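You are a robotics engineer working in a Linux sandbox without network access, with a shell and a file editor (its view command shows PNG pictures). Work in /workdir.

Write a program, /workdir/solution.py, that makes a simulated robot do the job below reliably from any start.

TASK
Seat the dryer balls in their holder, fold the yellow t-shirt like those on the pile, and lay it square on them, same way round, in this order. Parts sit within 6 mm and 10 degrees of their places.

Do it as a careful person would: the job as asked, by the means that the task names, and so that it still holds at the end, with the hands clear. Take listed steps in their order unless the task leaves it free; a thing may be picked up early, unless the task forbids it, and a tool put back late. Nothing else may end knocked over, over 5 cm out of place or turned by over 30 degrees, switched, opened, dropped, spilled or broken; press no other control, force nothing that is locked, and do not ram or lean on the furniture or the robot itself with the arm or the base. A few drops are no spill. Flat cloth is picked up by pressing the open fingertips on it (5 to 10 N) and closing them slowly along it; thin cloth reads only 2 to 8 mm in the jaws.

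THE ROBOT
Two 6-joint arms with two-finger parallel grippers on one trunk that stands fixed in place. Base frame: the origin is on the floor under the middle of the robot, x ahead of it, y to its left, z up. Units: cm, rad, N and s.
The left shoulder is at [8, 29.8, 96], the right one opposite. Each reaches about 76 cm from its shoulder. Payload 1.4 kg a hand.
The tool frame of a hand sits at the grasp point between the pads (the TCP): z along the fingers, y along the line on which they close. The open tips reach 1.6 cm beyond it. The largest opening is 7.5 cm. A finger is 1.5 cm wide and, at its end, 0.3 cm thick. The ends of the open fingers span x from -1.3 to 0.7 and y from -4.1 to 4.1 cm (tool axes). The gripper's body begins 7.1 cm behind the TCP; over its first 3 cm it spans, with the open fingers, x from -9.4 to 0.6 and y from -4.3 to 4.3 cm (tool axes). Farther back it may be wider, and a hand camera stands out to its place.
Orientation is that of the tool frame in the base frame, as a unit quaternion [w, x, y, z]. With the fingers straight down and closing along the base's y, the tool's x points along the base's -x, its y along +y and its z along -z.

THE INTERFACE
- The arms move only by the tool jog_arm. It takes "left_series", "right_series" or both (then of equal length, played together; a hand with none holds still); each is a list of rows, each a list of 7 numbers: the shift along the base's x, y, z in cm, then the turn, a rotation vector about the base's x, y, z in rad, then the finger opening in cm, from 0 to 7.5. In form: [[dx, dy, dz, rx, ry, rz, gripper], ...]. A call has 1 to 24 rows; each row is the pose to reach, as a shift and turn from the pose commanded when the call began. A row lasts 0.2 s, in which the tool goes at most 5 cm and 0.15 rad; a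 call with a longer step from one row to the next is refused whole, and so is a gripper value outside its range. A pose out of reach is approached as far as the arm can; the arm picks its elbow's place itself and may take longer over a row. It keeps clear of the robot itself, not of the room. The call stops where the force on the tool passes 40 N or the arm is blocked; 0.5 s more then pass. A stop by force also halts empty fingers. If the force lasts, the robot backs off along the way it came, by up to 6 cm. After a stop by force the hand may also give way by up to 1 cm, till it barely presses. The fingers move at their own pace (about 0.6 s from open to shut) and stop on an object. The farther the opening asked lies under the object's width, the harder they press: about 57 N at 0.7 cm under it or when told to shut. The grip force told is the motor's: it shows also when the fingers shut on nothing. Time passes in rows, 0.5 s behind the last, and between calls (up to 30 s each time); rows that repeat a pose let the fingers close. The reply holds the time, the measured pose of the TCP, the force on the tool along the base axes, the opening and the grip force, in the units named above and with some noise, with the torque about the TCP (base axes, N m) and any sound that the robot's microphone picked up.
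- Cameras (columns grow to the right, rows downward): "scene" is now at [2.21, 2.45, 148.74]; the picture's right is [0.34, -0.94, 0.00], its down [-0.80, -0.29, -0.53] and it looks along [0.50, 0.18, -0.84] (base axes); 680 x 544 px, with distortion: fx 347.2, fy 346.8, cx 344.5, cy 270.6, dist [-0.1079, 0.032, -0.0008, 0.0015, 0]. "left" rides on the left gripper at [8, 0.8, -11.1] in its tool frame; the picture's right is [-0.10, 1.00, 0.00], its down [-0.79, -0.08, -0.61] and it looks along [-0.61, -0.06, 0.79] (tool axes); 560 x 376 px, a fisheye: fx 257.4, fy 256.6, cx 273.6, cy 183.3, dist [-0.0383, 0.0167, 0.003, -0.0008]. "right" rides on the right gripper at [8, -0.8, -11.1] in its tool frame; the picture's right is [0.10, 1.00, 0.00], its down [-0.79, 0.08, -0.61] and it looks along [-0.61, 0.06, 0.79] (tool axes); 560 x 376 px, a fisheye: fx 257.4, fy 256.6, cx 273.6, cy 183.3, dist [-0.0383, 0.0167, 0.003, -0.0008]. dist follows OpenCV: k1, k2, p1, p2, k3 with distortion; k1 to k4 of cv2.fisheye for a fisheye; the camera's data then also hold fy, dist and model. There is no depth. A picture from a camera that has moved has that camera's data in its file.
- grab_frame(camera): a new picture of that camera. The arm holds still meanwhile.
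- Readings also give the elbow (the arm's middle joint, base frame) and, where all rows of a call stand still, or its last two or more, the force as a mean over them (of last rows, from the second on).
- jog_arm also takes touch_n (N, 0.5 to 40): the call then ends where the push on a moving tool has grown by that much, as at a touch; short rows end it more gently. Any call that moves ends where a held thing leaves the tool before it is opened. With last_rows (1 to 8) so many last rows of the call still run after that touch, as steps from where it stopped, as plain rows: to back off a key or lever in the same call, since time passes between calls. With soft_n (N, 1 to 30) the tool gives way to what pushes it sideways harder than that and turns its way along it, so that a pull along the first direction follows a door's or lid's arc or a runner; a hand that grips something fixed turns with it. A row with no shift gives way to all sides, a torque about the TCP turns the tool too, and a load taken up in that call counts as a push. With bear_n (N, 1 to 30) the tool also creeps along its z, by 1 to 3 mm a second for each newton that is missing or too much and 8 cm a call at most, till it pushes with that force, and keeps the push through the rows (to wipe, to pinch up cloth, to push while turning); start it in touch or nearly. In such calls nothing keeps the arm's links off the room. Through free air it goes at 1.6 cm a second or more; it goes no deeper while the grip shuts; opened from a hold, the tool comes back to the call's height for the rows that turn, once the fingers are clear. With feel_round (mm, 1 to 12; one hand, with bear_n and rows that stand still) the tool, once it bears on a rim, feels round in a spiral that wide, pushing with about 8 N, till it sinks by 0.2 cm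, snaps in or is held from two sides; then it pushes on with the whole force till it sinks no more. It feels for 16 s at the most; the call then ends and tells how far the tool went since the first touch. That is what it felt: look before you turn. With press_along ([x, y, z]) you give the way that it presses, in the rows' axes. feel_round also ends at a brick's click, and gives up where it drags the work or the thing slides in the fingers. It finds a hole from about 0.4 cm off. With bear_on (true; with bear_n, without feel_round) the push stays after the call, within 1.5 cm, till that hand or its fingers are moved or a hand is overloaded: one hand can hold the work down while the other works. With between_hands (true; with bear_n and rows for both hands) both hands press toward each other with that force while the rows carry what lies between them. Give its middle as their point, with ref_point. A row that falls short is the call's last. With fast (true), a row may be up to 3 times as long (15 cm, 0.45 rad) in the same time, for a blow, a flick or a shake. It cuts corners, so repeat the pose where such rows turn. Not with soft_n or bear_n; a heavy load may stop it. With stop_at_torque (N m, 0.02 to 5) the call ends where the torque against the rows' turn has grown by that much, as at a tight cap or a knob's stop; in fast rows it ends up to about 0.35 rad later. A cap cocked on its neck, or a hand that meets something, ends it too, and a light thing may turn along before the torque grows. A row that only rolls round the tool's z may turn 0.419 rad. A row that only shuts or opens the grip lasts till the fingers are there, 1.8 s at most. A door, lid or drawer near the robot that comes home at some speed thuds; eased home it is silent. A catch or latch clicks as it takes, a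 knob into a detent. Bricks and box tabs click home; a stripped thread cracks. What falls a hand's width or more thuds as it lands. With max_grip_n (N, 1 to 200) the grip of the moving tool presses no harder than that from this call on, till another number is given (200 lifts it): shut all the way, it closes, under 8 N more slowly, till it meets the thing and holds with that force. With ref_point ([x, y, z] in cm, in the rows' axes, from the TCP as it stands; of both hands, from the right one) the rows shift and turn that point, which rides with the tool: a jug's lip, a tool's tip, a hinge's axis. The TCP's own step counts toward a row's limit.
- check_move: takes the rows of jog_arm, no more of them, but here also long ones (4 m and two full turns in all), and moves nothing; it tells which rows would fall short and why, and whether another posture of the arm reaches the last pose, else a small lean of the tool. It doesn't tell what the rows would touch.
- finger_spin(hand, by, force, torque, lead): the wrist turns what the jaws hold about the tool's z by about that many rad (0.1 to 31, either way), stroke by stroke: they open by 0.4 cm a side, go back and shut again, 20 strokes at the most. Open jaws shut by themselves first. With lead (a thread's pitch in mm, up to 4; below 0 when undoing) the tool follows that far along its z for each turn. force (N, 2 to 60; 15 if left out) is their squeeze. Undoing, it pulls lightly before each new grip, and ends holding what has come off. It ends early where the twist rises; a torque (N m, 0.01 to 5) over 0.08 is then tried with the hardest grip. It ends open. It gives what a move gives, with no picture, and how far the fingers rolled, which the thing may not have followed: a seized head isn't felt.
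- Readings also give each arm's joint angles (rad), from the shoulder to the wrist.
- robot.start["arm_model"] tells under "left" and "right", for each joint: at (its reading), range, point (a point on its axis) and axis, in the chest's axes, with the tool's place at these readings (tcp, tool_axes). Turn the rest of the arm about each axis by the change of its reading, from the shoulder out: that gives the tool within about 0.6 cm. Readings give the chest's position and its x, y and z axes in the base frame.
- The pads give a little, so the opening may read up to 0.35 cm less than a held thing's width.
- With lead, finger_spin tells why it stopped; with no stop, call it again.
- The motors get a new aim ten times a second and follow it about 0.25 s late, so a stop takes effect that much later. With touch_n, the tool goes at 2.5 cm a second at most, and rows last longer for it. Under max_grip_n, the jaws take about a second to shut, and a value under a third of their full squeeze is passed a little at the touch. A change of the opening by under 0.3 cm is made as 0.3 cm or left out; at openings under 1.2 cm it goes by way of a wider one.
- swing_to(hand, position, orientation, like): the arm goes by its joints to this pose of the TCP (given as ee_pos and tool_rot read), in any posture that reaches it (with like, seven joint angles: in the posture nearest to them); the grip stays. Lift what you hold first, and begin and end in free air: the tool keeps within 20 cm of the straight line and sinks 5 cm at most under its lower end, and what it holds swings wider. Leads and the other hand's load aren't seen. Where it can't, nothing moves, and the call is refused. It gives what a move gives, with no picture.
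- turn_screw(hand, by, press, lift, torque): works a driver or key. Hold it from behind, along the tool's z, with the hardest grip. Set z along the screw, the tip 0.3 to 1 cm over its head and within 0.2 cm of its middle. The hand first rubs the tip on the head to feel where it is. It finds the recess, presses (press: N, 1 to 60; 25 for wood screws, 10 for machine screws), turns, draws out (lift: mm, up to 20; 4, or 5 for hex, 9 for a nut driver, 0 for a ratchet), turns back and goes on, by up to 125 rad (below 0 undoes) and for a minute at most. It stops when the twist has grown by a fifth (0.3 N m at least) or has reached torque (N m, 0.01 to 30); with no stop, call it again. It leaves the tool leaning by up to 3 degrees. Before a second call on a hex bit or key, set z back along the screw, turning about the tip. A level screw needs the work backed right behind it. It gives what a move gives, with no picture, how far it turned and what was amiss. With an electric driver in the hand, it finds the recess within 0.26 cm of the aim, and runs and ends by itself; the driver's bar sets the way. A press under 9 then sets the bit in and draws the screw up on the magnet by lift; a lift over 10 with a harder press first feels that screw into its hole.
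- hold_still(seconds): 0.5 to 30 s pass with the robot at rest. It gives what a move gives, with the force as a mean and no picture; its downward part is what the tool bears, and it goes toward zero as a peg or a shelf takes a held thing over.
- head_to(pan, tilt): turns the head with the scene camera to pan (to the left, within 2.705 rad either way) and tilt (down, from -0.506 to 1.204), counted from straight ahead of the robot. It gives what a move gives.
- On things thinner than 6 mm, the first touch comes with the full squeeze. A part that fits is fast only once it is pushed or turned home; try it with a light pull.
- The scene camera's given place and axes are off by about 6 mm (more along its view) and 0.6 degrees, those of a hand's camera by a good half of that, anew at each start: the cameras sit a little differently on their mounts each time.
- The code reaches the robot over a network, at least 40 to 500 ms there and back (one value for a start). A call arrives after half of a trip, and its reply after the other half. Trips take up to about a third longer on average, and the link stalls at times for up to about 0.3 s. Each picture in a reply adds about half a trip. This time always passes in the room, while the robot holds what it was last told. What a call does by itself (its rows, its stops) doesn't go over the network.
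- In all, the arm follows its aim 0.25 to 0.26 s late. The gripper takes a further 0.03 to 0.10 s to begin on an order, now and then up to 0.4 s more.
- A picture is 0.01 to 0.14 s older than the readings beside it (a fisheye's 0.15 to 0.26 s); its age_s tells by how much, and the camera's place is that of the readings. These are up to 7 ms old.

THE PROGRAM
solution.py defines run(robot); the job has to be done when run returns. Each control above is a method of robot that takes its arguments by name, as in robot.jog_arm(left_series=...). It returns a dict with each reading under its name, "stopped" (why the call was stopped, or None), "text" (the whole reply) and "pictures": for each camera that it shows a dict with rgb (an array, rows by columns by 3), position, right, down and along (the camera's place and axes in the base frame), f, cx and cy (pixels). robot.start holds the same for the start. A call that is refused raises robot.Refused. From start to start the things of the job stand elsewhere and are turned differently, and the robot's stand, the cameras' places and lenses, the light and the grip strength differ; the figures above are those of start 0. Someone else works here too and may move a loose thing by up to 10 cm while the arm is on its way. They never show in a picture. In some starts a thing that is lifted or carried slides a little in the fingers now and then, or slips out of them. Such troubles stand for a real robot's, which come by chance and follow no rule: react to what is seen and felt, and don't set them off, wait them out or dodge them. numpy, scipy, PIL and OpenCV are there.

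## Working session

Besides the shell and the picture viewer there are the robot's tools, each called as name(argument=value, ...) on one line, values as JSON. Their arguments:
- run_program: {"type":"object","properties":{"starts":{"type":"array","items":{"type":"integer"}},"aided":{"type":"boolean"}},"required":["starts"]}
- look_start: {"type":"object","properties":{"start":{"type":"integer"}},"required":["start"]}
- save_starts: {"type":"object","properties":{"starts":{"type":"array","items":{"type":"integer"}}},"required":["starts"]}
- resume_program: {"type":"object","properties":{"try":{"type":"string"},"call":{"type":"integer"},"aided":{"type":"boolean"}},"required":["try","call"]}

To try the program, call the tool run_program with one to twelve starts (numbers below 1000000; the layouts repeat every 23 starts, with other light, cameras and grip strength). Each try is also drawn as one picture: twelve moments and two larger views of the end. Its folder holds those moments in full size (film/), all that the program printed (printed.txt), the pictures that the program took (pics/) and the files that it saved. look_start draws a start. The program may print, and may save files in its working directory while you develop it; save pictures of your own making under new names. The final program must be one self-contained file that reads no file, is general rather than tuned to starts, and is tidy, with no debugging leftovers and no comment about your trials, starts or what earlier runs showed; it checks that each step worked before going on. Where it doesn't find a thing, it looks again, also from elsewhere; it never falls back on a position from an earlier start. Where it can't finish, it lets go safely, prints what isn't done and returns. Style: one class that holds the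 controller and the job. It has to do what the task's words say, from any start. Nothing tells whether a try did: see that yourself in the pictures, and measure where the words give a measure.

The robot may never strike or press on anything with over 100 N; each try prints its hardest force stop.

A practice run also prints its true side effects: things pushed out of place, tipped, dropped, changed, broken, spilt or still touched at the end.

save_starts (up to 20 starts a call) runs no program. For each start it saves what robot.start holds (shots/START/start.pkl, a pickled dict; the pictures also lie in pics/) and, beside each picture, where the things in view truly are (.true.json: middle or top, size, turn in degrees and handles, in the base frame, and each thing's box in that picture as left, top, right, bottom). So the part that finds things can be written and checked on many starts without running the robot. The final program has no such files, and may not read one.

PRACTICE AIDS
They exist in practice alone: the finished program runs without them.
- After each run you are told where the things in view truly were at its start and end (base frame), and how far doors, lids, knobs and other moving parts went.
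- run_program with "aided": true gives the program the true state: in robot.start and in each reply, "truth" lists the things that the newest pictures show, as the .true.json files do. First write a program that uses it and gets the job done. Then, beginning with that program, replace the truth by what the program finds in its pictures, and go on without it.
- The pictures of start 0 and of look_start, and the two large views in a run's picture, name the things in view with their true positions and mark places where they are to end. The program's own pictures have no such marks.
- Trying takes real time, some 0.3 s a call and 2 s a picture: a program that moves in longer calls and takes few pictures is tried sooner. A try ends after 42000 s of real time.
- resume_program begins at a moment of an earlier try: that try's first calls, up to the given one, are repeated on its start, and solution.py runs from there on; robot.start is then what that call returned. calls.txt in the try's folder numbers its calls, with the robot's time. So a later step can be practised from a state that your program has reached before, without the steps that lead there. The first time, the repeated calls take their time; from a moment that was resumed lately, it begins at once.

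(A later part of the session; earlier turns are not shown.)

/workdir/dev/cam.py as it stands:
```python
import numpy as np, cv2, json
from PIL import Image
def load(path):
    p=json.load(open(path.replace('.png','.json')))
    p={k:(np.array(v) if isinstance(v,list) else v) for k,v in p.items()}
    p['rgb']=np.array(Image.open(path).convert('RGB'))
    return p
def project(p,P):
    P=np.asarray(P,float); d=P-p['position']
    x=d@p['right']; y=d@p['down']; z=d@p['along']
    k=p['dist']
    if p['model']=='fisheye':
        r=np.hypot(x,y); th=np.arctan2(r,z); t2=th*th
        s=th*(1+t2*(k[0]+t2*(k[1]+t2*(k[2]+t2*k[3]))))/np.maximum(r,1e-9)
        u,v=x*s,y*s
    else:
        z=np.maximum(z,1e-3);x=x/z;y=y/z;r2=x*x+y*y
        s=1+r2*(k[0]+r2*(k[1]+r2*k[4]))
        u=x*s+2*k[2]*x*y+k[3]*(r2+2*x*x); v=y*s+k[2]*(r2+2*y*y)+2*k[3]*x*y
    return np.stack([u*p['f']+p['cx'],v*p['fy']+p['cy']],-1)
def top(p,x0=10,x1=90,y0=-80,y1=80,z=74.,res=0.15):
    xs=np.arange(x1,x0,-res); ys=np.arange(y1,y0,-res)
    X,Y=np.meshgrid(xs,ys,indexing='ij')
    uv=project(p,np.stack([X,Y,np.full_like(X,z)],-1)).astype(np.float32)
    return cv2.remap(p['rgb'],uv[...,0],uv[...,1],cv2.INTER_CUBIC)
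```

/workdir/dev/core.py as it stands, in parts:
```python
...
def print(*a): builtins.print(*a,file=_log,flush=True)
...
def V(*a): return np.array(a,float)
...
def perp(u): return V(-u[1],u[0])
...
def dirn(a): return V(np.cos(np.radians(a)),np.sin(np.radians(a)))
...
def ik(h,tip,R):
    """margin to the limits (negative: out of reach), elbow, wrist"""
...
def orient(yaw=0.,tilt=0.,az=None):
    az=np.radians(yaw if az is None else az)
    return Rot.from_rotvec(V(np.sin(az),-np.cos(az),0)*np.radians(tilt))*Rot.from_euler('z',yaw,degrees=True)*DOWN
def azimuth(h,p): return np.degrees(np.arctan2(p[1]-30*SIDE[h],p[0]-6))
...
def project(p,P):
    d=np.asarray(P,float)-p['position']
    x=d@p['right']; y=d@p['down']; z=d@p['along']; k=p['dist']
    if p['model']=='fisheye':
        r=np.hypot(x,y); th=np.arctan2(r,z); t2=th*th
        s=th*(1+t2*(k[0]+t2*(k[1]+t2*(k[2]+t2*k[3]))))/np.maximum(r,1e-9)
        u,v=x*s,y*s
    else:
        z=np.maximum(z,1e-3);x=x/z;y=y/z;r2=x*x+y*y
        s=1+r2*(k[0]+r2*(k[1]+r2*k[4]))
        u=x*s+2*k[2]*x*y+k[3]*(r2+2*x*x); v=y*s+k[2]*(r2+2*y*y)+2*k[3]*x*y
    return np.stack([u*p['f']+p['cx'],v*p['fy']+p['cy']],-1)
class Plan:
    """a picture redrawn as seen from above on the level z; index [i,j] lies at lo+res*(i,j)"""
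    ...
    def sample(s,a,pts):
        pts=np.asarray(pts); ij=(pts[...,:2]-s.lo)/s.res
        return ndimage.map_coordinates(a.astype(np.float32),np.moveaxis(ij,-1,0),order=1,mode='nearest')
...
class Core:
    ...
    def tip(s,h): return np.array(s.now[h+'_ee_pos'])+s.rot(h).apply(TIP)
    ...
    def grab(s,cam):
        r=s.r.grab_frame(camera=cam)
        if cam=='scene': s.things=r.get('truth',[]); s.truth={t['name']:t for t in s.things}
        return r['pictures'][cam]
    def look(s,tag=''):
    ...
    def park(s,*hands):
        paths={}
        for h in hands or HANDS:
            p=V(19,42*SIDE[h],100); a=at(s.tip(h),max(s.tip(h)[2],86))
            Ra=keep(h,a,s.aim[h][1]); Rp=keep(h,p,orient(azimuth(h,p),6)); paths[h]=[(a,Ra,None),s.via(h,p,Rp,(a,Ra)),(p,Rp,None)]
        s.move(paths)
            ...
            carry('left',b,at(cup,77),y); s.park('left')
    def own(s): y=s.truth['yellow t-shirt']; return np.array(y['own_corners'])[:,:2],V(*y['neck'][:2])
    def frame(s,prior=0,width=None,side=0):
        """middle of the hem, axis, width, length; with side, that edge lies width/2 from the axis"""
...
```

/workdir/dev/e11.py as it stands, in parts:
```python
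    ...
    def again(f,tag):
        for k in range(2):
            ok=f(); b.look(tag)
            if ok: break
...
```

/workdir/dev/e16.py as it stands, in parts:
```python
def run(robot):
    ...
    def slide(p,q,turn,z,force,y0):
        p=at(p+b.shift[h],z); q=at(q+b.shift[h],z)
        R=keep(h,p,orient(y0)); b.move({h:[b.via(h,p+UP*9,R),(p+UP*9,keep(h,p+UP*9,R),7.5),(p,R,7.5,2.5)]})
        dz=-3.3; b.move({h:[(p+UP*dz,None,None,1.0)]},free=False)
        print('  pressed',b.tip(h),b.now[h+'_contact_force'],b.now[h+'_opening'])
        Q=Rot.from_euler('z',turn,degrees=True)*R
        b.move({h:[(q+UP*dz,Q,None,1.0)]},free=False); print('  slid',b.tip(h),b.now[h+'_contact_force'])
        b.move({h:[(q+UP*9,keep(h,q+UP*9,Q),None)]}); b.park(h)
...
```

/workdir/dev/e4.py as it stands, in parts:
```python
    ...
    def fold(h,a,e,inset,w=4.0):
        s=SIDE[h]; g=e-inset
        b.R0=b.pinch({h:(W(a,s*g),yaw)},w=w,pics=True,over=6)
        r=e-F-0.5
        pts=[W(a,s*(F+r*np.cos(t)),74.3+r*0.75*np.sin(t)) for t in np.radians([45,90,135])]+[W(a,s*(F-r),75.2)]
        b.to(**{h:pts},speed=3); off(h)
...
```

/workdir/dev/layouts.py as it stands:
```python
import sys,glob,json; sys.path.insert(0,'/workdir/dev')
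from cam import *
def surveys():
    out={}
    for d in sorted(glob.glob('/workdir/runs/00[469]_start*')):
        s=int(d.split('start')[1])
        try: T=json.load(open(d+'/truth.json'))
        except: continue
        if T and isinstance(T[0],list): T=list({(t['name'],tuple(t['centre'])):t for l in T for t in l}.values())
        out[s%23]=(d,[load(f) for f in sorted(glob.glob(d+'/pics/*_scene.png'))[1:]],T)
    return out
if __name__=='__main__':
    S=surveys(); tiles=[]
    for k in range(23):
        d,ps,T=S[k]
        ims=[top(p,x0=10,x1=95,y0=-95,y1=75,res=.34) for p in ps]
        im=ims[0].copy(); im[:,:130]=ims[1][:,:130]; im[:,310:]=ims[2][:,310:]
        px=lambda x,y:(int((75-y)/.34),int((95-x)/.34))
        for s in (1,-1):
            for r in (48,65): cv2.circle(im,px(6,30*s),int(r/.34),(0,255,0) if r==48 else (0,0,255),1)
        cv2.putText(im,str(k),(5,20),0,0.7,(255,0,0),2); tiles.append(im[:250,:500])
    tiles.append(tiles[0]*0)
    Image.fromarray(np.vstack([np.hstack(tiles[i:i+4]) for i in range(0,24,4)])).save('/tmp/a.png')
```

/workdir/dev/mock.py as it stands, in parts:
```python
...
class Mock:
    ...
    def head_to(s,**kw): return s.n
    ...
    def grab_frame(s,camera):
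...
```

View /tmp/a.png

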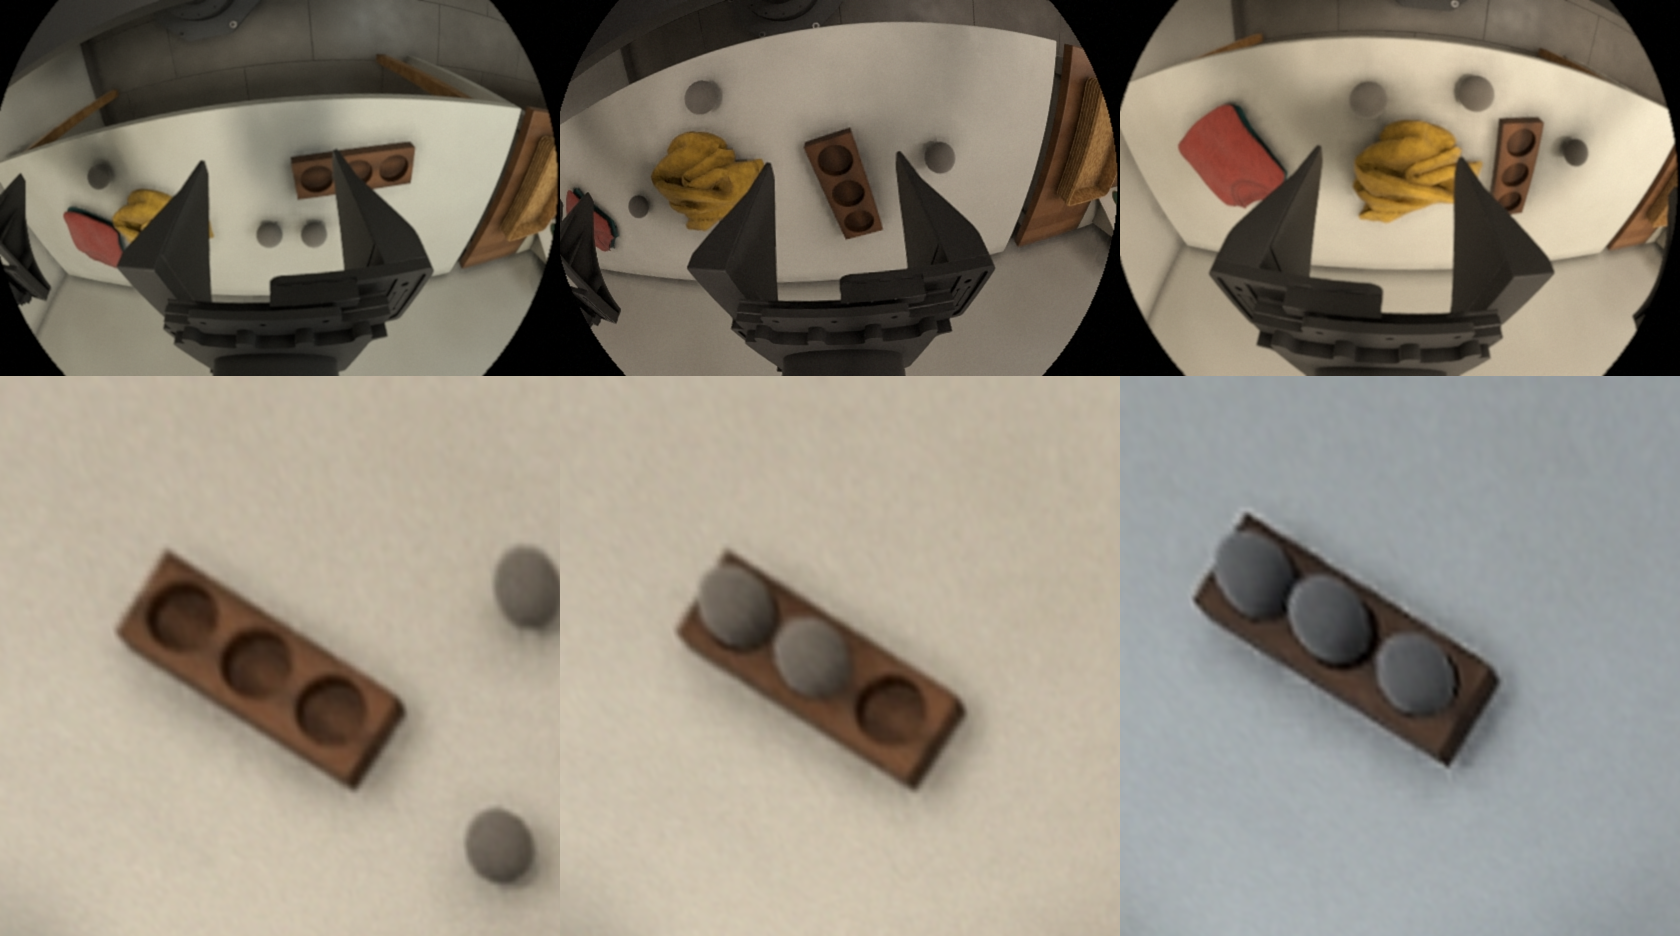

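```bash
cd /workdir; cat > dev/data.py <<'EOF'
import sys; sys.path.insert(0,'/workdir/dev')
from layouts import *
def data():
    S=surveys(); out={}
    for k in range(23):
        d,ps,T=S[k]
        for c in ['scene','left','right']: T=T+json.load(open(f'/workdir/shots/{k}/pics/000_{c}.true.json'))['things']
        T=list({(t['name'],tuple(np.round(t['centre'],0))):t for t in T}.values())
        g=lambda n: ([t for t in T if n in t['name']]+[None])[0]
        out[k]=dict(pics=ps,H=g('holder'),R=g('red'),Y=g('yellow'),B=[t['centre'] for t in T if t['name']=='dryer ball'])
    return out
EOF
cat > /tmp/l.py <<'EOF'
import sys; sys.path.insert(0,'/workdir/dev')
from data import *
exec(open('/workdir/dev/core.py').read())
D=data(); ims=[]
for k in range(23):
    d=D[k]; p=d['pics'][0]; P=Plan(p,(10,-85),(90,80),76.1,0.2)
    f=lambda q:[round(float(P.sample(c,np.array([q]))[0]),2) for c in (P.a,P.b,P.v)]
    H=d['H']; c=V(*H['centre'][:2]); u=dirn(H['yaw']+90)
    builtins.print(k,'cup',f(c+u*6.4),'wood',f(c+u*3.2+perp(u)*2.2),'ball',f(V(*d['B'][0][:2])),'red',f(V(*d['R']['centre'][:2])) if d['R'] else None,'table',f(c+perp(u)*8))
    if d['R'] and k in(0,3,6,10,12,14,18,19):
        R=d['R']; g=np.arange(-14,14,0.07); A,B=np.meshgrid(-g,-g,indexing='ij'); u=dirn(R['yaw']+90); Q=V(*R['centre'][:2])+A[...,None]*u+B[...,None]*perp(u)
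        uv=project(p,np.dstack([Q,np.full(A.shape,78.1)])).astype(np.float32); im=cv2.remap(p['rgb'],uv[...,0],uv[...,1],cv2.INTER_CUBIC)
        cv2.rectangle(im,(int(5/.07),int(4.05/.07)),(int(23/.07),int(23.95/.07)),(0,255,0),1); ims.append(im)
Image.fromarray(np.vstack([np.hstack(ims[:4]),np.hstack(ims[4:8])])).save('/tmp/a.png')
for p in [V(19,-42,100),V(14,-46,104),V(12,-48,100),V(15,-44,106),V(14,-48,106)]: builtins.print(p,[round(float(ik('right',p,orient(azimuth('right',p),t))[0]),2) for t in(0,6,15,25)])
EOF
python3 /tmp/l.py
```

```text
0 cup [0.28, 0.17, -1.01] wood [0.29, 0.24, -0.66] ball [0.03, 0.03, -0.48] red [0.68, 0.07, -0.96] table [-0.01, -0.01, 0.17]
1 cup [0.29, 0.25, -1.02] wood [0.32, 0.25, -0.71] ball [0.03, 0.01, -0.49] red [0.68, 0.05, -1.03] table [-0.01, -0.01, 0.11]
2 cup [0.3, 0.23, -1.13] wood [0.32, 0.26, -0.66] ball [0.03, 0.01, -0.5] red None table [-0.0, -0.01, 0.11]
3 cup [0.46, 0.45, -1.69] wood [0.12, 0.08, -0.37] ball [0.03, -0.0, -0.45] red [0.69, 0.07, -1.03] table [-0.0, -0.01, 0.15]
4 cup [0.3, 0.2, -1.11] wood [0.28, 0.25, -0.69] ball [0.04, 0.01, -0.55] red [0.68, 0.06, -1.01] table [-0.0, 0.0, 0.1]
5 cup [0.33, 0.19, -0.97] wood [0.3, 0.26, -0.67] ball [0.04, 0.02, -0.54] red None table [-0.0, -0.0, 0.16]
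6 cup [0.29, 0.21, -1.07] wood [0.3, 0.23, -0.63] ball [0.02, 0.0, -0.54] red [0.69, 0.04, -1.01] table [-0.0, -0.01, 0.23]
7 cup [0.31, 0.24, -1.39] wood [0.17, 0.12, -0.59] ball [0.02, 0.01, -0.51] red [0.69, 0.06, -1.02] table [-0.01, -0.01, 0.2]
8 cup [0.28, 0.2, -0.93] wood [0.32, 0.22, -0.69] ball [0.05, 0.0, -0.55] red [0.72, 0.05, -1.0] table [-0.0, -0.01, 0.16]
9 cup [0.32, 0.24, -1.2] wood [0.32, 0.26, -0.73] ball [0.04, 0.01, -0.51] red None table [-0.0, -0.0, 0.07]
10 cup [0.29, 0.23, -1.68] wood [0.25, 0.17, -0.7] ball [0.04, -0.01, -0.53] red [0.73, 0.09, -1.07] table [-0.0, -0.01, 0.05]
11 cup [0.29, 0.22, -0.92] wood [0.26, 0.19, -1.09] ball [0.02, 0.01, -0.69] red [0.71, 0.07, -1.02] table [-0.01, 0.0, 0.07]
12 cup [0.29, 0.18, -0.96] wood [0.31, 0.27, -0.67] ball [0.03, 0.02, -0.5] red [0.71, 0.06, -0.96] table [0.18, 0.59, -0.27]
13 cup [0.28, 0.18, -1.24] wood [0.28, 0.2, -1.05] ball [0.02, 0.01, -0.49] red [0.63, 0.04, -0.9] table [-0.0, -0.01, 0.06]
14 cup [0.34, 0.26, -1.15] wood [0.53, 0.56, -1.73] ball [0.03, 0.01, -0.73] red [0.75, 0.07, -1.04] table [-0.01, 0.0, 0.23]
15 cup [0.3, 0.25, -1.14] wood [0.29, 0.22, -0.78] ball [0.02, 0.0, -0.49] red None table [-0.0, 0.0, 0.15]
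16 cup [0.29, 0.2, -1.03] wood [0.32, 0.24, -0.7] ball [0.03, 0.01, -0.65] red [0.68, 0.05, -1.05] table [-0.0, -0.0, 0.12]
17 cup [0.3, 0.24, -1.05] wood [0.25, 0.18, -0.98] ball [0.03, 0.01, -0.59] red [0.23, 0.02, -1.31] table [0.0, -0.01, 0.09]
18 cup [0.31, 0.24, -1.35] wood [0.31, 0.26, -0.68] ball [0.05, 0.02, -0.56] red [0.71, 0.07, -1.02] table [-0.0, -0.0, 0.12]
19 cup [0.32, 0.28, -1.18] wood [0.29, 0.23, -0.66] ball [0.03, 0.01, -0.6] red [0.73, 0.07, -1.07] table [-0.01, -0.01, 0.15]
20 cup [0.28, 0.2, -0.93] wood [0.27, 0.2, -0.77] ball [0.04, 0.02, -0.61] red [0.67, 0.07, -0.98] table [-0.01, -0.0, 0.07]
21 cup [0.37, 0.26, -1.39] wood [0.31, 0.24, -0.68] ball [0.03, 0.01, -0.43] red [0.69, 0.07, -0.96] table [-0.01, 0.0, 0.05]
22 cup [0.31, 0.22, -0.95] wood [0.29, 0.23, -0.7] ball [0.03, 0.0, -0.61] red [0.7, 0.07, -0.98] table [-0.01, -0.01, 0.17]
[ 19. -42. 100.] [0.06, 0.12, 0.22, 0.34]
[ 14. -46. 104.] [-0.1, -0.03, 0.08, 0.21]
[ 12. -48. 100.] [0.06, 0.14, 0.25, 0.37]
[ 15. -44. 106.] [-0.19, -0.12, -0.01, 0.11]
[ 14. -48. 106.] [-0.17, -0.09, 0.03, 0.17]
```

View /tmp/a.png

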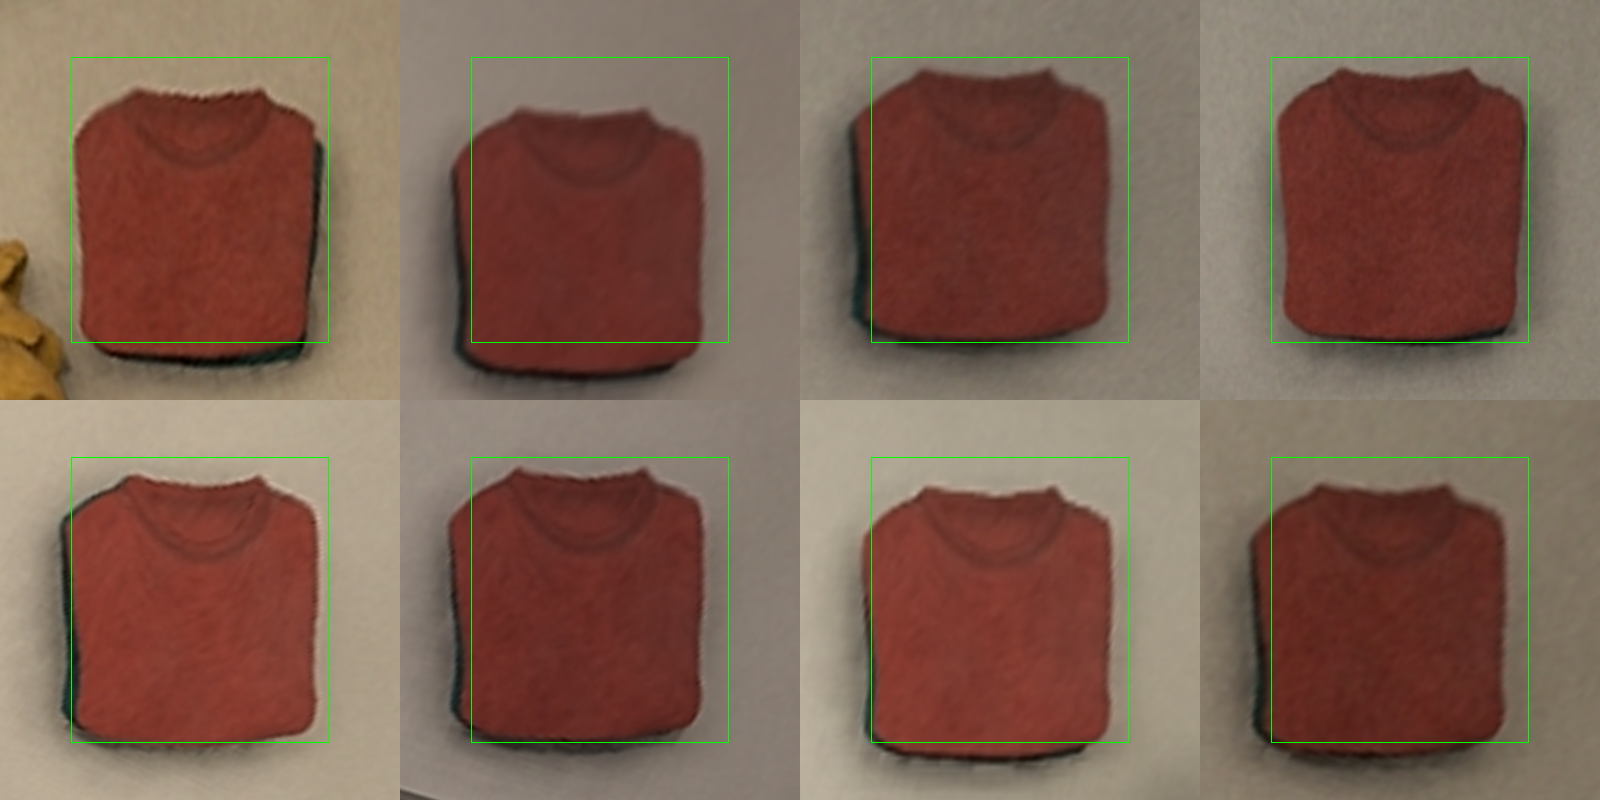

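```bash
mkdir -p /workdir/src; cd /workdir; cat > src/a_head.py <<'EOF'
"""Seat the dryer balls, fold the yellow t-shirt and lay it on the pile.

Lengths are in cm and angles in degrees. Things are located with the scene camera; just before a
hand takes or sets down something, its own camera tells how far its readings are off at that place.
A hand's position is that of the middle of its fingertips.
"""
import itertools
import re
from types import SimpleNamespace
import os, time, builtins  #DBG

import cv2
import numpy as np
from scipy import ndimage
from scipy.spatial.transform import Rotation as Rot

HANDS = ('left', 'right')
SIDE = {'left': 1, 'right': -1}
UP = np.array([0., 0., 1.])
TIP = np.array([-0.3, 0., 1.6])  # middle of the fingertips, tool axes
DOWN = Rot.from_matrix(np.diag([-1., 1., -1.]))
JOINT_RANGES = np.array([[-2.58, 3.01], [-1.53, 2.05], [0.035, 3.05],
                         [-1.535, 1.535], [0.035, 3.10], [-2.059, 2.059]])

TABLE, TABLE_DEPTH = 74.0, 52.0
BALL_RADIUS, BALL_Z, SEATED_Z = 2.42, TABLE + 2.35, TABLE + 2.9
HOLDER_HALF, HOLDER_TOP = (10.0, 3.6), TABLE + 2.1
CUP_PITCH, CUP_RADIUS = 6.4, 2.55
PILE_TOP = TABLE + 4.1
# Half the outline of a folded shirt, from the collar round to the fold.
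FOLDED_OUTLINE = [(9.0, 0), (9.2, 3), (9.75, 4.6), (8.6, 6.3), (7.0, 8.7), (4, 8.9),
                  (-7.5, 8.3), (-9.2, 7), (-9.75, 3), (-9.75, 0)]
SHIRT_WIDTH, SHIRT_LENGTH, SHIRT_AREA = 28.0, 37.5, 1095.0
np.set_printoptions(precision=1, suppress=True, linewidth=170)  #DBG
_log = open('log.txt', 'a') if '_start' in os.getcwd() else None  #DBG
def note(*a): builtins.print(*[round(float(x), 2) if isinstance(x, (float, np.floating)) else x for x in a], file=_log, flush=True)  #DBG


def vec(*values):
    return np.array(values, float)


def at(point, z):
    return vec(point[0], point[1], z)


def norm(v):
    return np.linalg.norm(v, axis=-1)


def unit(v):
    return v / np.maximum(norm(v), 1e-9)[..., None]


def perp(u):
    return vec(-u[1], u[0])


def heading(u):
    return np.degrees(np.arctan2(u[1], u[0]))


def toward(angle):
    return vec(np.cos(np.radians(angle)), np.sin(np.radians(angle)))


def wrap(angle):
    return (angle + 180) % 360 - 180


def grid(half, step):
    """Offsets that fill a square, one a row."""
    line = np.arange(-half, half + step / 2, step)
    return np.stack(np.meshgrid(line, line), -1).reshape(-1, 2)


def placed(points, centre, yaw):
    """Points given along and across a thing, in the base frame."""
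    u = toward(yaw)
    return centre + np.asarray(points, float) @ np.array([u, perp(u)])


def about_z(angle):
    return Rot.from_euler('z', angle, degrees=True)


def leaning(tilt, direction):
    """The turn that swings a hanging tool's tips out in the given direction."""
    return Rot.from_rotvec(at(-perp(toward(direction)), 0) * np.radians(tilt))


def orient(yaw, tilt=0.0):
    """Fingers down, closing across the direction yaw and tilted out along it."""
    return leaning(tilt, yaw) * about_z(yaw) * DOWN


def shoulder(hand):
    return vec(6, 30 * SIDE[hand], 96)


def azimuth(hand, point):
    return heading(point[:2] - shoulder(hand)[:2])


def posture(hand, tip, rot):
    """The arm's margin to its limits (below zero: out of reach) and points along its body."""
    upper, fore = 26.4, 25.224
    axes, side, origin = rot.as_matrix(), SIDE[hand], shoulder(hand)
    wrist = tip - axes @ (TIP + vec(4.4, 0, 16.63)) - origin
    out = unit(at(wrist, 0))
    across, z = at(perp(out), 0), axes[:, 2]
    pitch = np.arctan2(-z[2], z @ out)
    pitch += 2 * np.pi * (pitch < -2.0)
    radius, height = wrist @ out - 2 - 7.4 * np.cos(pitch), wrist[2] + 7.4 * np.sin(pitch)
    span = np.hypot(radius, height)
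    if span > upper + fore - 0.05:
        return -1, None
    bend = np.arccos(np.clip((span ** 2 - upper ** 2 - fore ** 2) / (2 * upper * fore), -1, 1))
    lift = np.arctan2(radius, height) - np.arctan2(fore * np.sin(bend), upper + fore * np.cos(bend))
    zero = np.cross(across, UP * np.sin(pitch) - out * np.cos(pitch))
    joints = vec(-side * np.arctan2(out[1], out[0]), lift, bend + 0.2402,
                 pitch - lift - bend - 0.2402 + np.pi / 2,
                 np.pi / 2 + side * np.arcsin(np.clip(z @ across, -1, 1)),
                 -side * np.arctan2(np.cross(zero, -axes[:, 0]) @ z, -zero @ axes[:, 0]))
    margin = min(np.min(joints - JOINT_RANGES[:, 0]), np.min(JOINT_RANGES[:, 1] - joints),
                 (upper + fore - span) / 25)
    elbow = origin + out * (2 + upper * np.sin(lift)) + UP * upper * np.cos(lift)
    forearm = origin + out * (2 + radius) + UP * height - elbow
    body = [elbow + forearm * k for k in (0.25, 0.5, 0.75, 1)] + [origin + wrist]
    body += [tip + axes @ k for k in ([-4, 0, -12], [5, 0, -13], [-4, 0, -17])]
    return margin, np.array(body)


def within_reach(hand, tip, rot):
    """The orientation, tilted away from the shoulder as little as reach needs; else None."""
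    best, found = 0.03, None
    for tilt in range(0, 110, 3):
        tilted = leaning(tilt, azimuth(hand, tip)) * rot
        margin = posture(hand, tip, tilted)[0]
        if margin > 0.1:
            return tilted
        if margin > best + 0.004:
            best, found = margin, tilted
    return found


def project(picture, points):
    """Pixel positions of points in the base frame."""
    rays = np.asarray(points, float) - picture['position']
    x, y, z = (rays @ picture[axis] for axis in ('right', 'down', 'along'))
    k = picture['dist']
    if picture['model'] == 'fisheye':
        radius = np.maximum(np.hypot(x, y), 1e-9)
        angle = np.arctan2(radius, z)
        scale = angle * np.polyval([k[3], k[2], k[1], k[0], 1], angle ** 2) / radius
        u, v = x * scale, y * scale
    else:
        x, y = x / np.maximum(z, 1e-3), y / np.maximum(z, 1e-3)
        r2 = x * x + y * y
        scale = np.polyval([k[4], k[1], k[0], 1], r2)
        u = x * scale + 2 * k[2] * x * y + k[3] * (r2 + 2 * x * x)
        v = y * scale + k[2] * (r2 + 2 * y * y) + 2 * k[3] * x * y
    return np.stack([u * picture['f'] + picture['cx'], v * picture['fy'] + picture['cy']], -1)


def sample(picture, layer, points):
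    """What a layer of the picture holds where the points appear; NaN outside the picture."""
    pixels = project(picture, points)
    flat = pixels.reshape(-1, 2).astype(np.float32)
    padded = np.resize(flat, (len(flat) // 1000 + 1, 1000, 2))
    values = cv2.remap(picture[layer], padded, None, cv2.INTER_LINEAR, borderValue=(np.nan,) * 4)
    depth = picture[layer].shape[2:]
    return values.reshape(-1, *depth)[:len(flat)].reshape(*pixels.shape[:-1], *depth)


def develop(picture, hidden=None):
    """Adds colour layers, taken relative to the table's grey so that the light drops out."""
    log = np.log(cv2.GaussianBlur(picture['rgb'].astype(np.float32), (0, 0), 0.6) + 6)
    colour = np.dstack([log[..., 0] - log[..., 1], log[..., 1] - log[..., 2], log[..., 1]])
    grey = (abs(colour[..., 0] - 0.05) < 0.2) & (abs(colour[..., 1] - 0.1) < 0.25)
    if grey.any():
        grey &= colour[..., 2] >= np.percentile(colour[..., 2][grey], 60)
        colour -= np.median(colour[grey], 0)
    red, yellow, _ = np.moveaxis(colour, -1, 0)
    layers = {
        'colour': colour,
        'yellow': (yellow > 0.4) & (red < 0.65 * yellow) & (red > -0.1),
        'wood': np.clip((red - 0.06) / 0.16, 0, 1) * (yellow < 1.5 * red) * (yellow > 0.35 * red),
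        'red': np.clip((red - 0.15) / 0.4, 0, 1) * (yellow < 0.4 * red)}
    for name, layer in layers.items():
        layers[name] = layer.astype(np.float32)
        if hidden is not None:
            layers[name][hidden] = np.nan
    return {**picture, **layers}


def from_above(picture, layer, low, high, z, step):
    """A layer redrawn as seen from above on the level z, and the place of each of its cells."""
    xy = np.stack(np.meshgrid(np.arange(low[0], high[0], step), np.arange(low[1], high[1], step),
                              indexing='ij'), -1)
    return sample(picture, layer, np.dstack([xy, np.full(xy.shape[:2], z)])), xy


def trailing_path(start, first, goal, last, drawbar, allowed):
    """A bent path along which a dragged thing's heading goes from first to last.

    Gives points and headings; allowed tells for each point whether the hand may go there.
    """
    knees = (start + goal) / 2 + grid(44, 2)
    t = np.linspace(0, 1, 41)[:, None, None]
    paths = ((1 - t) ** 3 * start + 1.5 * t * (1 - t) ** 2 * (start + knees)
             + 3 * t * t * (1 - t) * knees + t ** 3 * goal)
    headings, swerve, length = [np.full(len(knees), np.radians(first))], 0, 0
    for step in np.diff(paths, axis=0):
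        angle = np.arctan2(step[:, 1], step[:, 0]) - headings[-1]
        headings.append(headings[-1] + norm(step) * np.sin(angle) / drawbar)
        swerve, length = np.maximum(swerve, 1 - np.cos(angle)), length + norm(step)
    headings = np.degrees(headings)
    cost = abs(wrap(headings[-1] - last)) + 20 * swerve + 0.2 * length + 20 * (~allowed(paths)).sum(0)
    best = cost.argmin()
    note('  trail knee', knees[best], 'err', wrap(headings[-1, best] - last), 'swerve', np.degrees(np.arccos(1 - swerve[best])), 'len', length[best])  #DBG
    return paths[::5, best], headings[::5, best]


EOF
cat > src/c_see.py <<'EOF'
    # ------------------------------------------------------------------ seeing

    def look(self):
        """A new picture from the scene camera."""
        reply = self.robot.grab_frame(camera='scene')
        self.scene = develop(reply['pictures']['scene'])
        self.things = reply.get('truth') or []  #DBG

    def look_from(self, hand):
        """A new picture from a hand's camera, with the gripper and the lens's rim blanked out."""
        picture = self.robot.grab_frame(camera=hand)['pictures'][hand]
        rot, half = self.rot(hand), self.now[hand + '_opening'] / 2
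        tcp = self.tip(hand) - rot.apply(TIP)
        hidden = cv2.dilate((picture['rgb'].max(2) < 8).astype(np.uint8), np.ones((9, 9)))
        hidden[250:] = 1
        for side in (1, -1):
            finger = [(x, side * (half + y), 2.0) for x in (-1, 0.6) for y in (-0.45, 0.7)]
            finger += [(x, side * (half + y), -5) for x in (-3, 0.8) for y in (-0.4, 3.4)]
            corners = project(picture, tcp + rot.apply(finger)).astype(np.int32)
            cv2.fillConvexPoly(hidden, cv2.convexHull(corners), 1)
        return develop(picture, hidden > 0)

    def search(self, finder, what):
        """What finder makes of the scene; where it finds nothing, the head turns and looks again."""
        found = finder()
        for pan in (0.0, -0.45, 0.45):
            if found is not None:
                break
            self.park(*HANDS, wide=pan != 0)
            self.now = self.robot.head_to(pan=pan, tilt=0.95)
            self.look()
            found = finder()
            self.now = self.robot.head_to(pan=0.0, tilt=0.95)
        if found is None:
            raise RuntimeError(f'I cannot find {what}')
        return found

    def find_table(self):
        """The x of the table's front edge."""
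        colour, xy = from_above(self.scene, 'colour', (12, -25), (55, 25), TABLE, 0.2)
        light = np.median(np.nan_to_num(colour[..., 2], nan=-2), axis=1)
        rise = (light[6:] - light[:-6]) * (light[6:] > -0.3)
        return xy[rise.argmax() + 3, 0, 0] if rise.max() > 0.3 else None

    def patches(self, layer, z, gap):
        """The patches of one colour on the table, each as its points, the largest first."""
        values, xy = from_above(self.scene, layer, (self.edge - 1, -95),
                                (self.edge + TABLE_DEPTH, 85), z, 0.25)
        mask = ndimage.binary_opening(values > 0.5)
        labels, count = ndimage.label(ndimage.binary_dilation(mask, iterations=gap))
        return sorted((xy[mask & (labels == k + 1)] for k in range(count)), key=len, reverse=True)

    @staticmethod
    def fit_pose(score, centre, yaw, span, turn):
        """The centre and yaw near the given ones that score best, found from coarse to fine."""
        for half, step, swing in ((span, 0.4, turn), (0.4, 0.1, turn / 5)):
            centres = centre + grid(half, step)
            yaws = yaw + np.linspace(-swing, swing, 9)
            scores = np.array([score(centres, y) for y in yaws])
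            i, j = np.unravel_index(scores.argmax(), scores.shape)
            centre, yaw = centres[j], yaws[i]
        return SimpleNamespace(centre=centre, yaw=yaw, score=scores.max())

    @staticmethod
    def contrast(picture, layer, centres, yaw, points, normals, z, width=0.3):
        """For each centre, how much more of the layer lies inside each edge point than outside."""
        sides = []
        for offset in (-width, width):
            xy = centres[:, None] + placed(points + offset * normals, 0, yaw)
            sides.append(sample(picture, layer, np.dstack([xy, np.broadcast_to(z, xy.shape[:2])])))
        return sides[0] - sides[1]

    def fit_holder(self, picture, centre, yaw, span, turn):
        """The holder's pose, by its outline and the rims of its empty cups."""
        long, wide = HOLDER_HALF
        edge = [((a, s * wide), (0, s)) for s in (1, -1) for a in np.linspace(-9.3, 9.3, 14)]
        edge += [((s * long, b), (s, 0)) for s in (1, -1) for b in np.linspace(-3, 3, 8)]
        points, normals = np.array(edge, float).transpose(1, 0, 2)
        sight = picture['position'][:2] - placed(points, centre, yaw)
        z = np.where((placed(normals, 0, yaw) * sight).sum(1) > 0, TABLE, HOLDER_TOP)
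        spokes = np.array([toward(a) for a in range(0, 360, 24)] * 3)
        rims = spokes * CUP_RADIUS + np.repeat([[-CUP_PITCH, 0], [0, 0], [CUP_PITCH, 0]], 15, axis=0)

        def score(centres, angle):
            outline = self.contrast(picture, 'wood', centres, angle, points, normals, z)
            cups = self.contrast(picture, 'colour', centres, angle, rims, spokes, HOLDER_TOP)
            shade = np.clip(-cups[..., 2], -0.4, 0.4) * (abs(cups[..., 0]) < 0.12)
            return (np.nansum(outline, 1) + np.nansum(shade, 1)) / len(points)

        return self.fit_pose(score, centre, yaw, span, turn)

    def find_holder(self):
        fits = []
        for points in self.patches('wood', HOLDER_TOP, 5):
            if 40 < len(points) / 16 < 260:
                axis = np.linalg.eigh(np.cov(points.T))[1][:, 1]
                fits.append(self.fit_holder(self.scene, points.mean(0), heading(axis), 3.2, 10))
        best = max(fits, key=lambda fit: fit.score, default=None)
        if best is None or best.score < 0.4:
            return None
        best.cups = placed([(k * CUP_PITCH, 0) for k in (-1, 0, 1)], best.centre, best.yaw)
        return best

    def find_pile(self):
        """The pose of the pile's top shirt; its yaw points to the collar."""
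        patches = self.patches('red', PILE_TOP - 1.1, 3)
        if not patches or len(patches[0]) / 16 < 200:
            return None
        corners = np.array(FOLDED_OUTLINE + [(a, -b) for a, b in FOLDED_OUTLINE[-2::-1]], float)
        points, normals = [], []
        for a, b in zip(corners, corners[1:]):
            count = int(np.ceil(norm(b - a)))
            points += [a + (b - a) * (k + 0.5) / count for k in range(count)]
            normals += [-perp(unit(b - a))] * count
        points, normals = np.array(points), np.array(normals)

        def score(centres, angle):
            return np.nansum(self.contrast(self.scene, 'red', centres, angle, points, normals,
                                           PILE_TOP - 1.1, 0.4), 1) / len(points)

        best = max((self.fit_pose(score, patches[0].mean(0), yaw, 1.6, 15) for yaw in range(0, 360, 30)),
                   key=lambda fit: fit.score)
        best.yaw = wrap(best.yaw)
        best.outline = placed(points, best.centre, best.yaw)
        return best if best.score > 0.5 else None

    @staticmethod
    def roundness(picture, centres, radius=BALL_RADIUS):
        """For each centre, how well a grey ball there explains the picture (0 to 1)."""
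        sight = unit(centres - picture['position'])
        first = unit(np.cross(sight, [0, 1, 0]))
        angles = np.linspace(0, 2 * np.pi, 20, endpoint=False)[:, None]
        ring = (first[:, None] * np.cos(angles) + np.cross(sight, first)[:, None] * np.sin(angles)) * radius
        core, inner, outer = (sample(picture, 'colour', centres[:, None] + ring * k) for k in (0.55, 0.86, 1.14))
        step = np.minimum(norm(outer - inner) / 0.3, 1) - 0.3 * np.minimum(norm(inner - core) / 0.6, 1)
        grey = (norm(inner[..., :2]) < 0.17) & (core[..., 2] > -1.25) & (inner[..., 2] < 0)
        return np.where(np.isnan(step), 0.25, step * grey).mean(1)

    def find_balls(self):
        """The middles of up to three balls, as they appear on the level of a ball on the table."""
        colour, xy = from_above(self.scene, 'colour', (self.edge, -85),
                                (self.edge + TABLE_DEPTH, 85), BALL_Z, 0.4)
        shade = colour[..., 2]
        spots = xy[(norm(colour[..., :2]) < 0.15) & (shade < -0.15) & (shade > -1.2)]
        scores = self.roundness(self.scene, np.c_[spots, np.full(len(spots), BALL_Z)])
        balls = []
        while len(balls) < 3 and len(spots) and scores.max() > 0.5:
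            near = spots[scores.argmax()] + grid(0.4, 0.1)
            near = np.c_[near, np.full(len(near), BALL_Z)]
            fine = self.roundness(self.scene, near)
            weight = np.maximum(fine - fine.max() + 0.05, 0)
            balls.append(weight @ near / weight.sum())
            self.ball_scores = getattr(self, 'ball_scores', [])[-3:] + [round(float(scores.max()), 2)]  #DBG
            scores[norm(spots - balls[-1][:2]) < 4] = 0
        self.ball_rest = scores.max() if len(scores) else 0  #DBG
        return balls or None

    def on_level(self, point, z):
        """Where the scene camera's ray through the point meets the level z."""
        eye = self.scene['position']
        return eye + (point - eye) * (z - eye[2]) / (point[2] - eye[2])

    def find_shirt(self, z=TABLE + 0.4):
        """The yellow shirt as it appears on the level z: points, outline, area and depth map."""
        step, low = 0.2, vec(self.edge - 8, -90)
        values, xy = from_above(self.scene, 'yellow', low, (self.edge + TABLE_DEPTH + 4, 60), z, step)
        mask = cv2.morphologyEx((values > 0.5).astype(np.uint8), cv2.MORPH_OPEN, np.ones((3, 3)))
        contours = cv2.findContours(mask, cv2.RETR_EXTERNAL, cv2.CHAIN_APPROX_NONE)[0]
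        contour = max(contours, key=cv2.contourArea, default=None)
        if contour is None or cv2.contourArea(contour) * step ** 2 < 100:
            return None
        mask = cv2.drawContours(mask * 0, [contour], -1, 1, -1) > 0
        depth = (ndimage.distance_transform_edt(mask) - ndimage.distance_transform_edt(~mask)) * step
        return SimpleNamespace(points=xy[mask], outline=low + contour[:, 0, ::-1] * step, z=z, low=low,
                               step=step, xy=xy, depth=depth, area=mask.sum() * step ** 2)

    def look_at_shirt(self, z=TABLE + 0.4):
        self.look()
        self.shirt = self.search(lambda: self.find_shirt(z), 'the yellow t-shirt')
        note('LOOK', self.now['t'], round(time.time() - self.t0), 'area', round(self.shirt.area), [(t['centre'], t['own_corners'], t['neck']) for t in self.things if 'yellow' in t['name']])  #DBG

    def depth_in_shirt(self, points):
        """How far inside the shirt's outline the points lie (below zero: outside)."""
        cells = np.moveaxis((points - self.shirt.low) / self.shirt.step, -1, 0)
        return ndimage.map_coordinates(self.shirt.depth, cells, order=1, mode='nearest')

    def inside(self, point, depth):
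        """The nearest point that lies that deep inside the shirt's outline."""
        deep = self.shirt.xy[self.shirt.depth > min(depth, self.shirt.depth.max() / 2)]
        return deep[norm(deep - point).argmin()]

    @staticmethod
    def outermost(points, direction, band=0.4):
        """The middle of those points that reach farthest in the direction."""
        extent = points @ unit(direction)
        return points[extent > extent.max() - band].mean(0)

    def heap_ends(self, near=None):
        """The heap's two protruding ends: a pointed one (sleeve) and a blunt one (collar)."""
        centre = self.shirt.points.mean(0)
        rays = self.shirt.outline - centre
        angles = np.round(heading(rays.T)).astype(int) % 360
        radius = np.zeros(360)
        np.maximum.at(radius, angles, norm(rays))
        radius = ndimage.maximum_filter1d(radius, 3, mode='wrap')
        pointed, blunt = (ndimage.gaussian_filter1d(radius, s, mode='wrap') for s in (3, 7))
        blunt -= 0.5 * ndimage.gaussian_filter1d(radius, 25, mode='wrap')
        collars = range(360) if near is None else range(int(near) - 45, int(near) + 46)
        collar, gap = max(itertools.product(collars, range(110, 150)),
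                          key=lambda c: blunt[c[0] % 360] + pointed[(c[0] - c[1]) % 360])
        return [centre + toward(a) * radius[a % 360] for a in (collar - gap, collar)]

    def shirt_frame(self, yaw=180.0):
        """Axes of the shirt: a runs from the middle of the hem to the collar, b across it."""
        points, best = self.shirt.points, None
        for angle in yaw + np.arange(-30, 31.0):
            a, b = points @ toward(angle), points @ perp(toward(angle))
            hem = np.percentile(a, 0.5) - 0.15
            body = b[a < hem + 16]
            low, high = np.percentile(body, [0.7, 99.3]) + vec(-0.15, 0.15)
            fill = len(body) * self.shirt.step ** 2 / (16 * (high - low))
            if best is None or fill > best.fill:
                best = SimpleNamespace(origin=placed((hem, (low + high) / 2), 0, angle), yaw=angle,
                                       width=high - low, length=a.max() - 0.2 - hem, fill=fill)
        note('  frame', best.origin, best.yaw, 'W', best.width, 'L', best.length, 'fill', best.fill)  #DBG
        return best

    @staticmethod
    def in_frame(frame, points):
        return placed(points - frame.origin, 0, -frame.yaw)

    def packet_frame(self, yaw):
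        """The smallest rectangle round the folded shirt, its yaw near the given one."""
        outline = self.shirt.outline
        yaw = min(yaw + np.arange(-35, 36.0), key=lambda y: np.ptp(placed(outline, 0, -y), axis=0).prod())
        local = placed(outline, 0, -yaw)
        length, width = np.ptp(local, axis=0)
        centre = placed((local.min(0) + local.max(0)) / 2, 0, yaw)
        note('  packet', centre, yaw, 'L', length, 'W', width, 'fill', self.shirt.area / length / width)  #DBG
        return SimpleNamespace(origin=centre, yaw=yaw, length=length, width=width)

EOF
cat > dev/tv.py <<'EOF'
import sys,time; sys.path.insert(0,'/workdir/dev')
from data import data,load,glob
exec(open('/workdir/src/a_head.py').read()+'class J:\n'+open('/workdir/src/c_see.py').read())
D=data(); j=J()
for k in range(23):
    d=D[k]; t=time.time(); j.scene=develop(d['pics'][0]); j.edge=j.find_table(); H=j.find_holder(); P=j.find_pile(); B=j.find_balls(); j.shirt=j.find_shirt(75); s,c=j.heap_ends(); m=j.shirt.points.mean(0)
    print(k,round(j.edge,1),'H',H and (H.centre-d['H']['centre'][:2],round((H.yaw-d['H']['yaw'])%180-90,1),round(H.score,2)),'P',P and (P.centre-(d['R']['centre'][:2] if d['R'] else 0),round(P.yaw-(d['R']['yaw']+90 if d['R'] else 0),1),round(P.score,2)),'B',*[min((b-t for t in d['B']),key=norm)[:2] for b in B],j.ball_scores[-3:],round(j.ball_rest,2),'heap',round(heading(c-m)),round(wrap(heading(c-m)-heading(s-m))),c-d['Y']['neck'][:2],round(time.time()-t,1))
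EOF
python3 dev/tv.py 2>&1 | sed 's/np.float64//g;s/array//g;s/np.float32//g;s/[()]//g'
```

```text
0 31.8 H [-0.1, -0. ], 0.0, 0.78 P [-0.7,  1.2], 174.5, 0.59 B [-0.6 -0.6] [-0.1  0.2] [-0.4 -0.3] [0.95, 0.95, 0.93] 0.52 heap 91 138 [-2.1 -0.1] 0.3
1 26.4 H [0.1, 0.5], -0.2, 1.08 P [-0.5, -0. ], 0.2, 0.73 B [-0.3  0.5] [-0.4  0.4] [-0.3  0.5] [0.96, 0.96, 0.95] 0.57 heap 108 130 [-1.   0.3] 0.2
2 31.2 H [-0.7,  0.2], -0.4, 0.85 P [ 62.5, -54.7], -6.8, 0.75 B [-0.5  0.5] [-0.5  0.8] [-0.5  0.7] [0.98, 0.97, 0.96] 0.53 heap 88 134 [-1.8  0.9] 0.3
3 30.4 H [-1.1, -0.6], -1.1, 0.67 P [-1.9,  0.9], 1.5, 0.6 B [-1.9 -0.2] [-1.6 -0.3] [-1.6  0.4] [0.96, 0.95, 0.8] 0.54 heap 77 133 [-2.8 -0.1] 0.3
4 22.8 H [ 0.4, -0.5], 0.5, 0.96 P [0.4, 0.3], 1.2, 0.62 B [0.6 0.3] [ 0.8 -0.1] [ 0.6 -0.8] [0.97, 0.97, 0.93] 0.54 heap 93 132 [-0.3 -0.5] 0.3
5 32.4 H [1.1, 0.2], -0.6, 1.0 P [ 63.3, -40.2], -17.2, 0.79 B [ 0.8 -0.3] [ 0.7 -0.1] [ 0.8 -0.2] [0.97, 0.96, 0.95] 0.42 heap 104 134 [-0.2 -0.4] 0.2
6 26.8 H [0.2, 0.3], -0.2, 0.9 P [0.2, 0.3], 1.2, 0.79 B [0.2 0.3] [-0.1  0.1] [-0.   0.3] [0.98, 0.97, 0.96] 0.51 heap 105 133 [-1.1 -0.1] 0.2
7 20.8 H [-0.6, -1. ], -0.8, 0.83 P [-1.4, -1.4], 0.5, 0.71 B [-1.1 -1.1] [-1.2 -1.2] [-1.1 -1.1] [0.98, 0.97, 0.97] 0.64 heap 90 131 [-1.8 -1.3] 0.3
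8 26.4 H [-0.2,  0.9], -0.7, 1.1 P [-0.2,  1. ], 2.8, 0.8 B [-0.2  0.8] [-0.1  0.9] [-0.3  0.9] [0.96, 0.96, 0.93] 0.54 heap 87 132 [-1.2  1. ] 0.2
9 36.2 H [ 0.4, -0.4], -0.7, 0.94 P [ 55. , -41.2], 30.0, 0.72 B [-0.3 -0.2] [ 0.3 -0.2] [-0.  -0.2] [0.97, 0.96, 0.96] 0.51 heap 83 136 [-1.8 -0.6] 0.2
10 22.2 H [ 0.3, -1.4], -0.6, 0.71 P [ 0.3, -0.4], 0.2, 0.83 B [ 0.3 -0.5] [ 0.3 -0.9] [ 0.1 -1.1] [0.96, 0.9, 0.88] 0.54 heap 108 136 [-1.  -1.1] 0.3
11 20.2 H [1.4, 0.7], -0.3, 0.92 P [0.7, 0.7], 0.2, 0.77 B [1.  0.6] [1.1 0.4] [1.1 0.4] [0.98, 0.97, 0.96] 0.57 heap 94 133 [-0.2  0.3] 0.3
12 27.0 H [ 0.5, -0.4], -0.4, 1.14 P [-0.2, -0.5], 0.8, 0.81 B [ 0.4 -0.6] [ 0.2 -0.5] [ 0.1 -0.4] [0.96, 0.95, 0.95] 0.55 heap 96 135 [-1.3 -0.6] 0.2
13 27.8 H [ 1.3, -1.5], -0.5, 0.85 P [ 0.5, -1.3], 1.2, 0.85 B [ 1.  -1.2] [ 0.9 -1.4] [ 0.7 -1.1] [0.97, 0.97, 0.95] 0.61 heap 91 134 [-0.3 -1.6] 0.3
14 31.6 H [0.5, 1.6], -0.1, 1.05 P [-0.1,  0.8], 1.2, 0.88 B [0.  1.1] [0.1 1.3] [0.1 1.3] [0.94, 0.92, 0.92] 0.64 heap 108 132 [-0.8  0.6] 0.3
15 31.8 H [ 1. , -0.4], -0.2, 0.95 P [ 60.8, -54.9], 18.0, 0.73 B [ 0.2 -0.6] [ 0.4 -0.4] [ 0. -1.] [0.97, 0.96, 0.95] 0.62 heap 111 131 [-0.4 -1. ] 0.3
16 26.6 H [ 0.5, -0.2], -0.6, 0.93 P [-0.9,  0.2], 0.2, 0.68 B [ 0.  -0.1] [-0.5  0.1] [-0.1 -0.3] [0.97, 0.96, 0.96] 0.63 heap 87 133 [-1.2 -0.2] 0.3
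17 26.4 H [0.3, 1.4], -0.6, 0.89 P [-0.8,  0.7], 1.0, 0.68 B [-0.5  0.9] [-0.4  0.9] [-0.4  1. ] [0.98, 0.97, 0.97] 0.67 heap 90 134 [-1.5  0.6] 0.3
18 21.2 H [-0.4, -0. ], 1.1, 0.94 P [-0.9,  0.1], 1.5, 0.78 B [-0.6 -0. ] [-0.5  0. ] [-0.7 -0.1] [0.98, 0.97, 0.97] 0.63 heap 94 135 [-2.1 -0.3] 0.3
19 31.0 H [-0.2,  0.6], 0.4, 0.95 P [-0.9,  0.3], 1.5, 0.75 B [-0.6  0.3] [-0.7  0.4] [-0.6  0.3] [0.96, 0.93, 0.92] 0.66 heap 93 135 [-2.1  0. ] 0.3
20 22.2 H [0.9, 0.5], -0.4, 0.87 P [ 0.6, -0.2], 0.0, 0.62 B [0.6 0.3] [0.5 0.3] [0.6 0.3] [0.98, 0.97, 0.94] 0.62 heap 87 133 [-0.3  0.2] 0.3
21 30.8 H [-1. , -0.6], 1.3, 0.79 P [-1.3,  0.5], 2.2, 0.73 B [-0.9  0.3] [-1.2 -0. ] [-1.2 -0.2] [0.96, 0.96, 0.95] 0.69 heap 74 135 [-2.7  0.2] 0.2
22 32.0 H [0.7, 0.8], -0.1, 0.97 P [0. , 0.9], 0.5, 0.66 B [0.4 0.8] [0.4 0.9] [0.4 0.8] [0.97, 0.97, 0.95] 0.67 heap 98 136 [-1.1  0.5] 0.2
```

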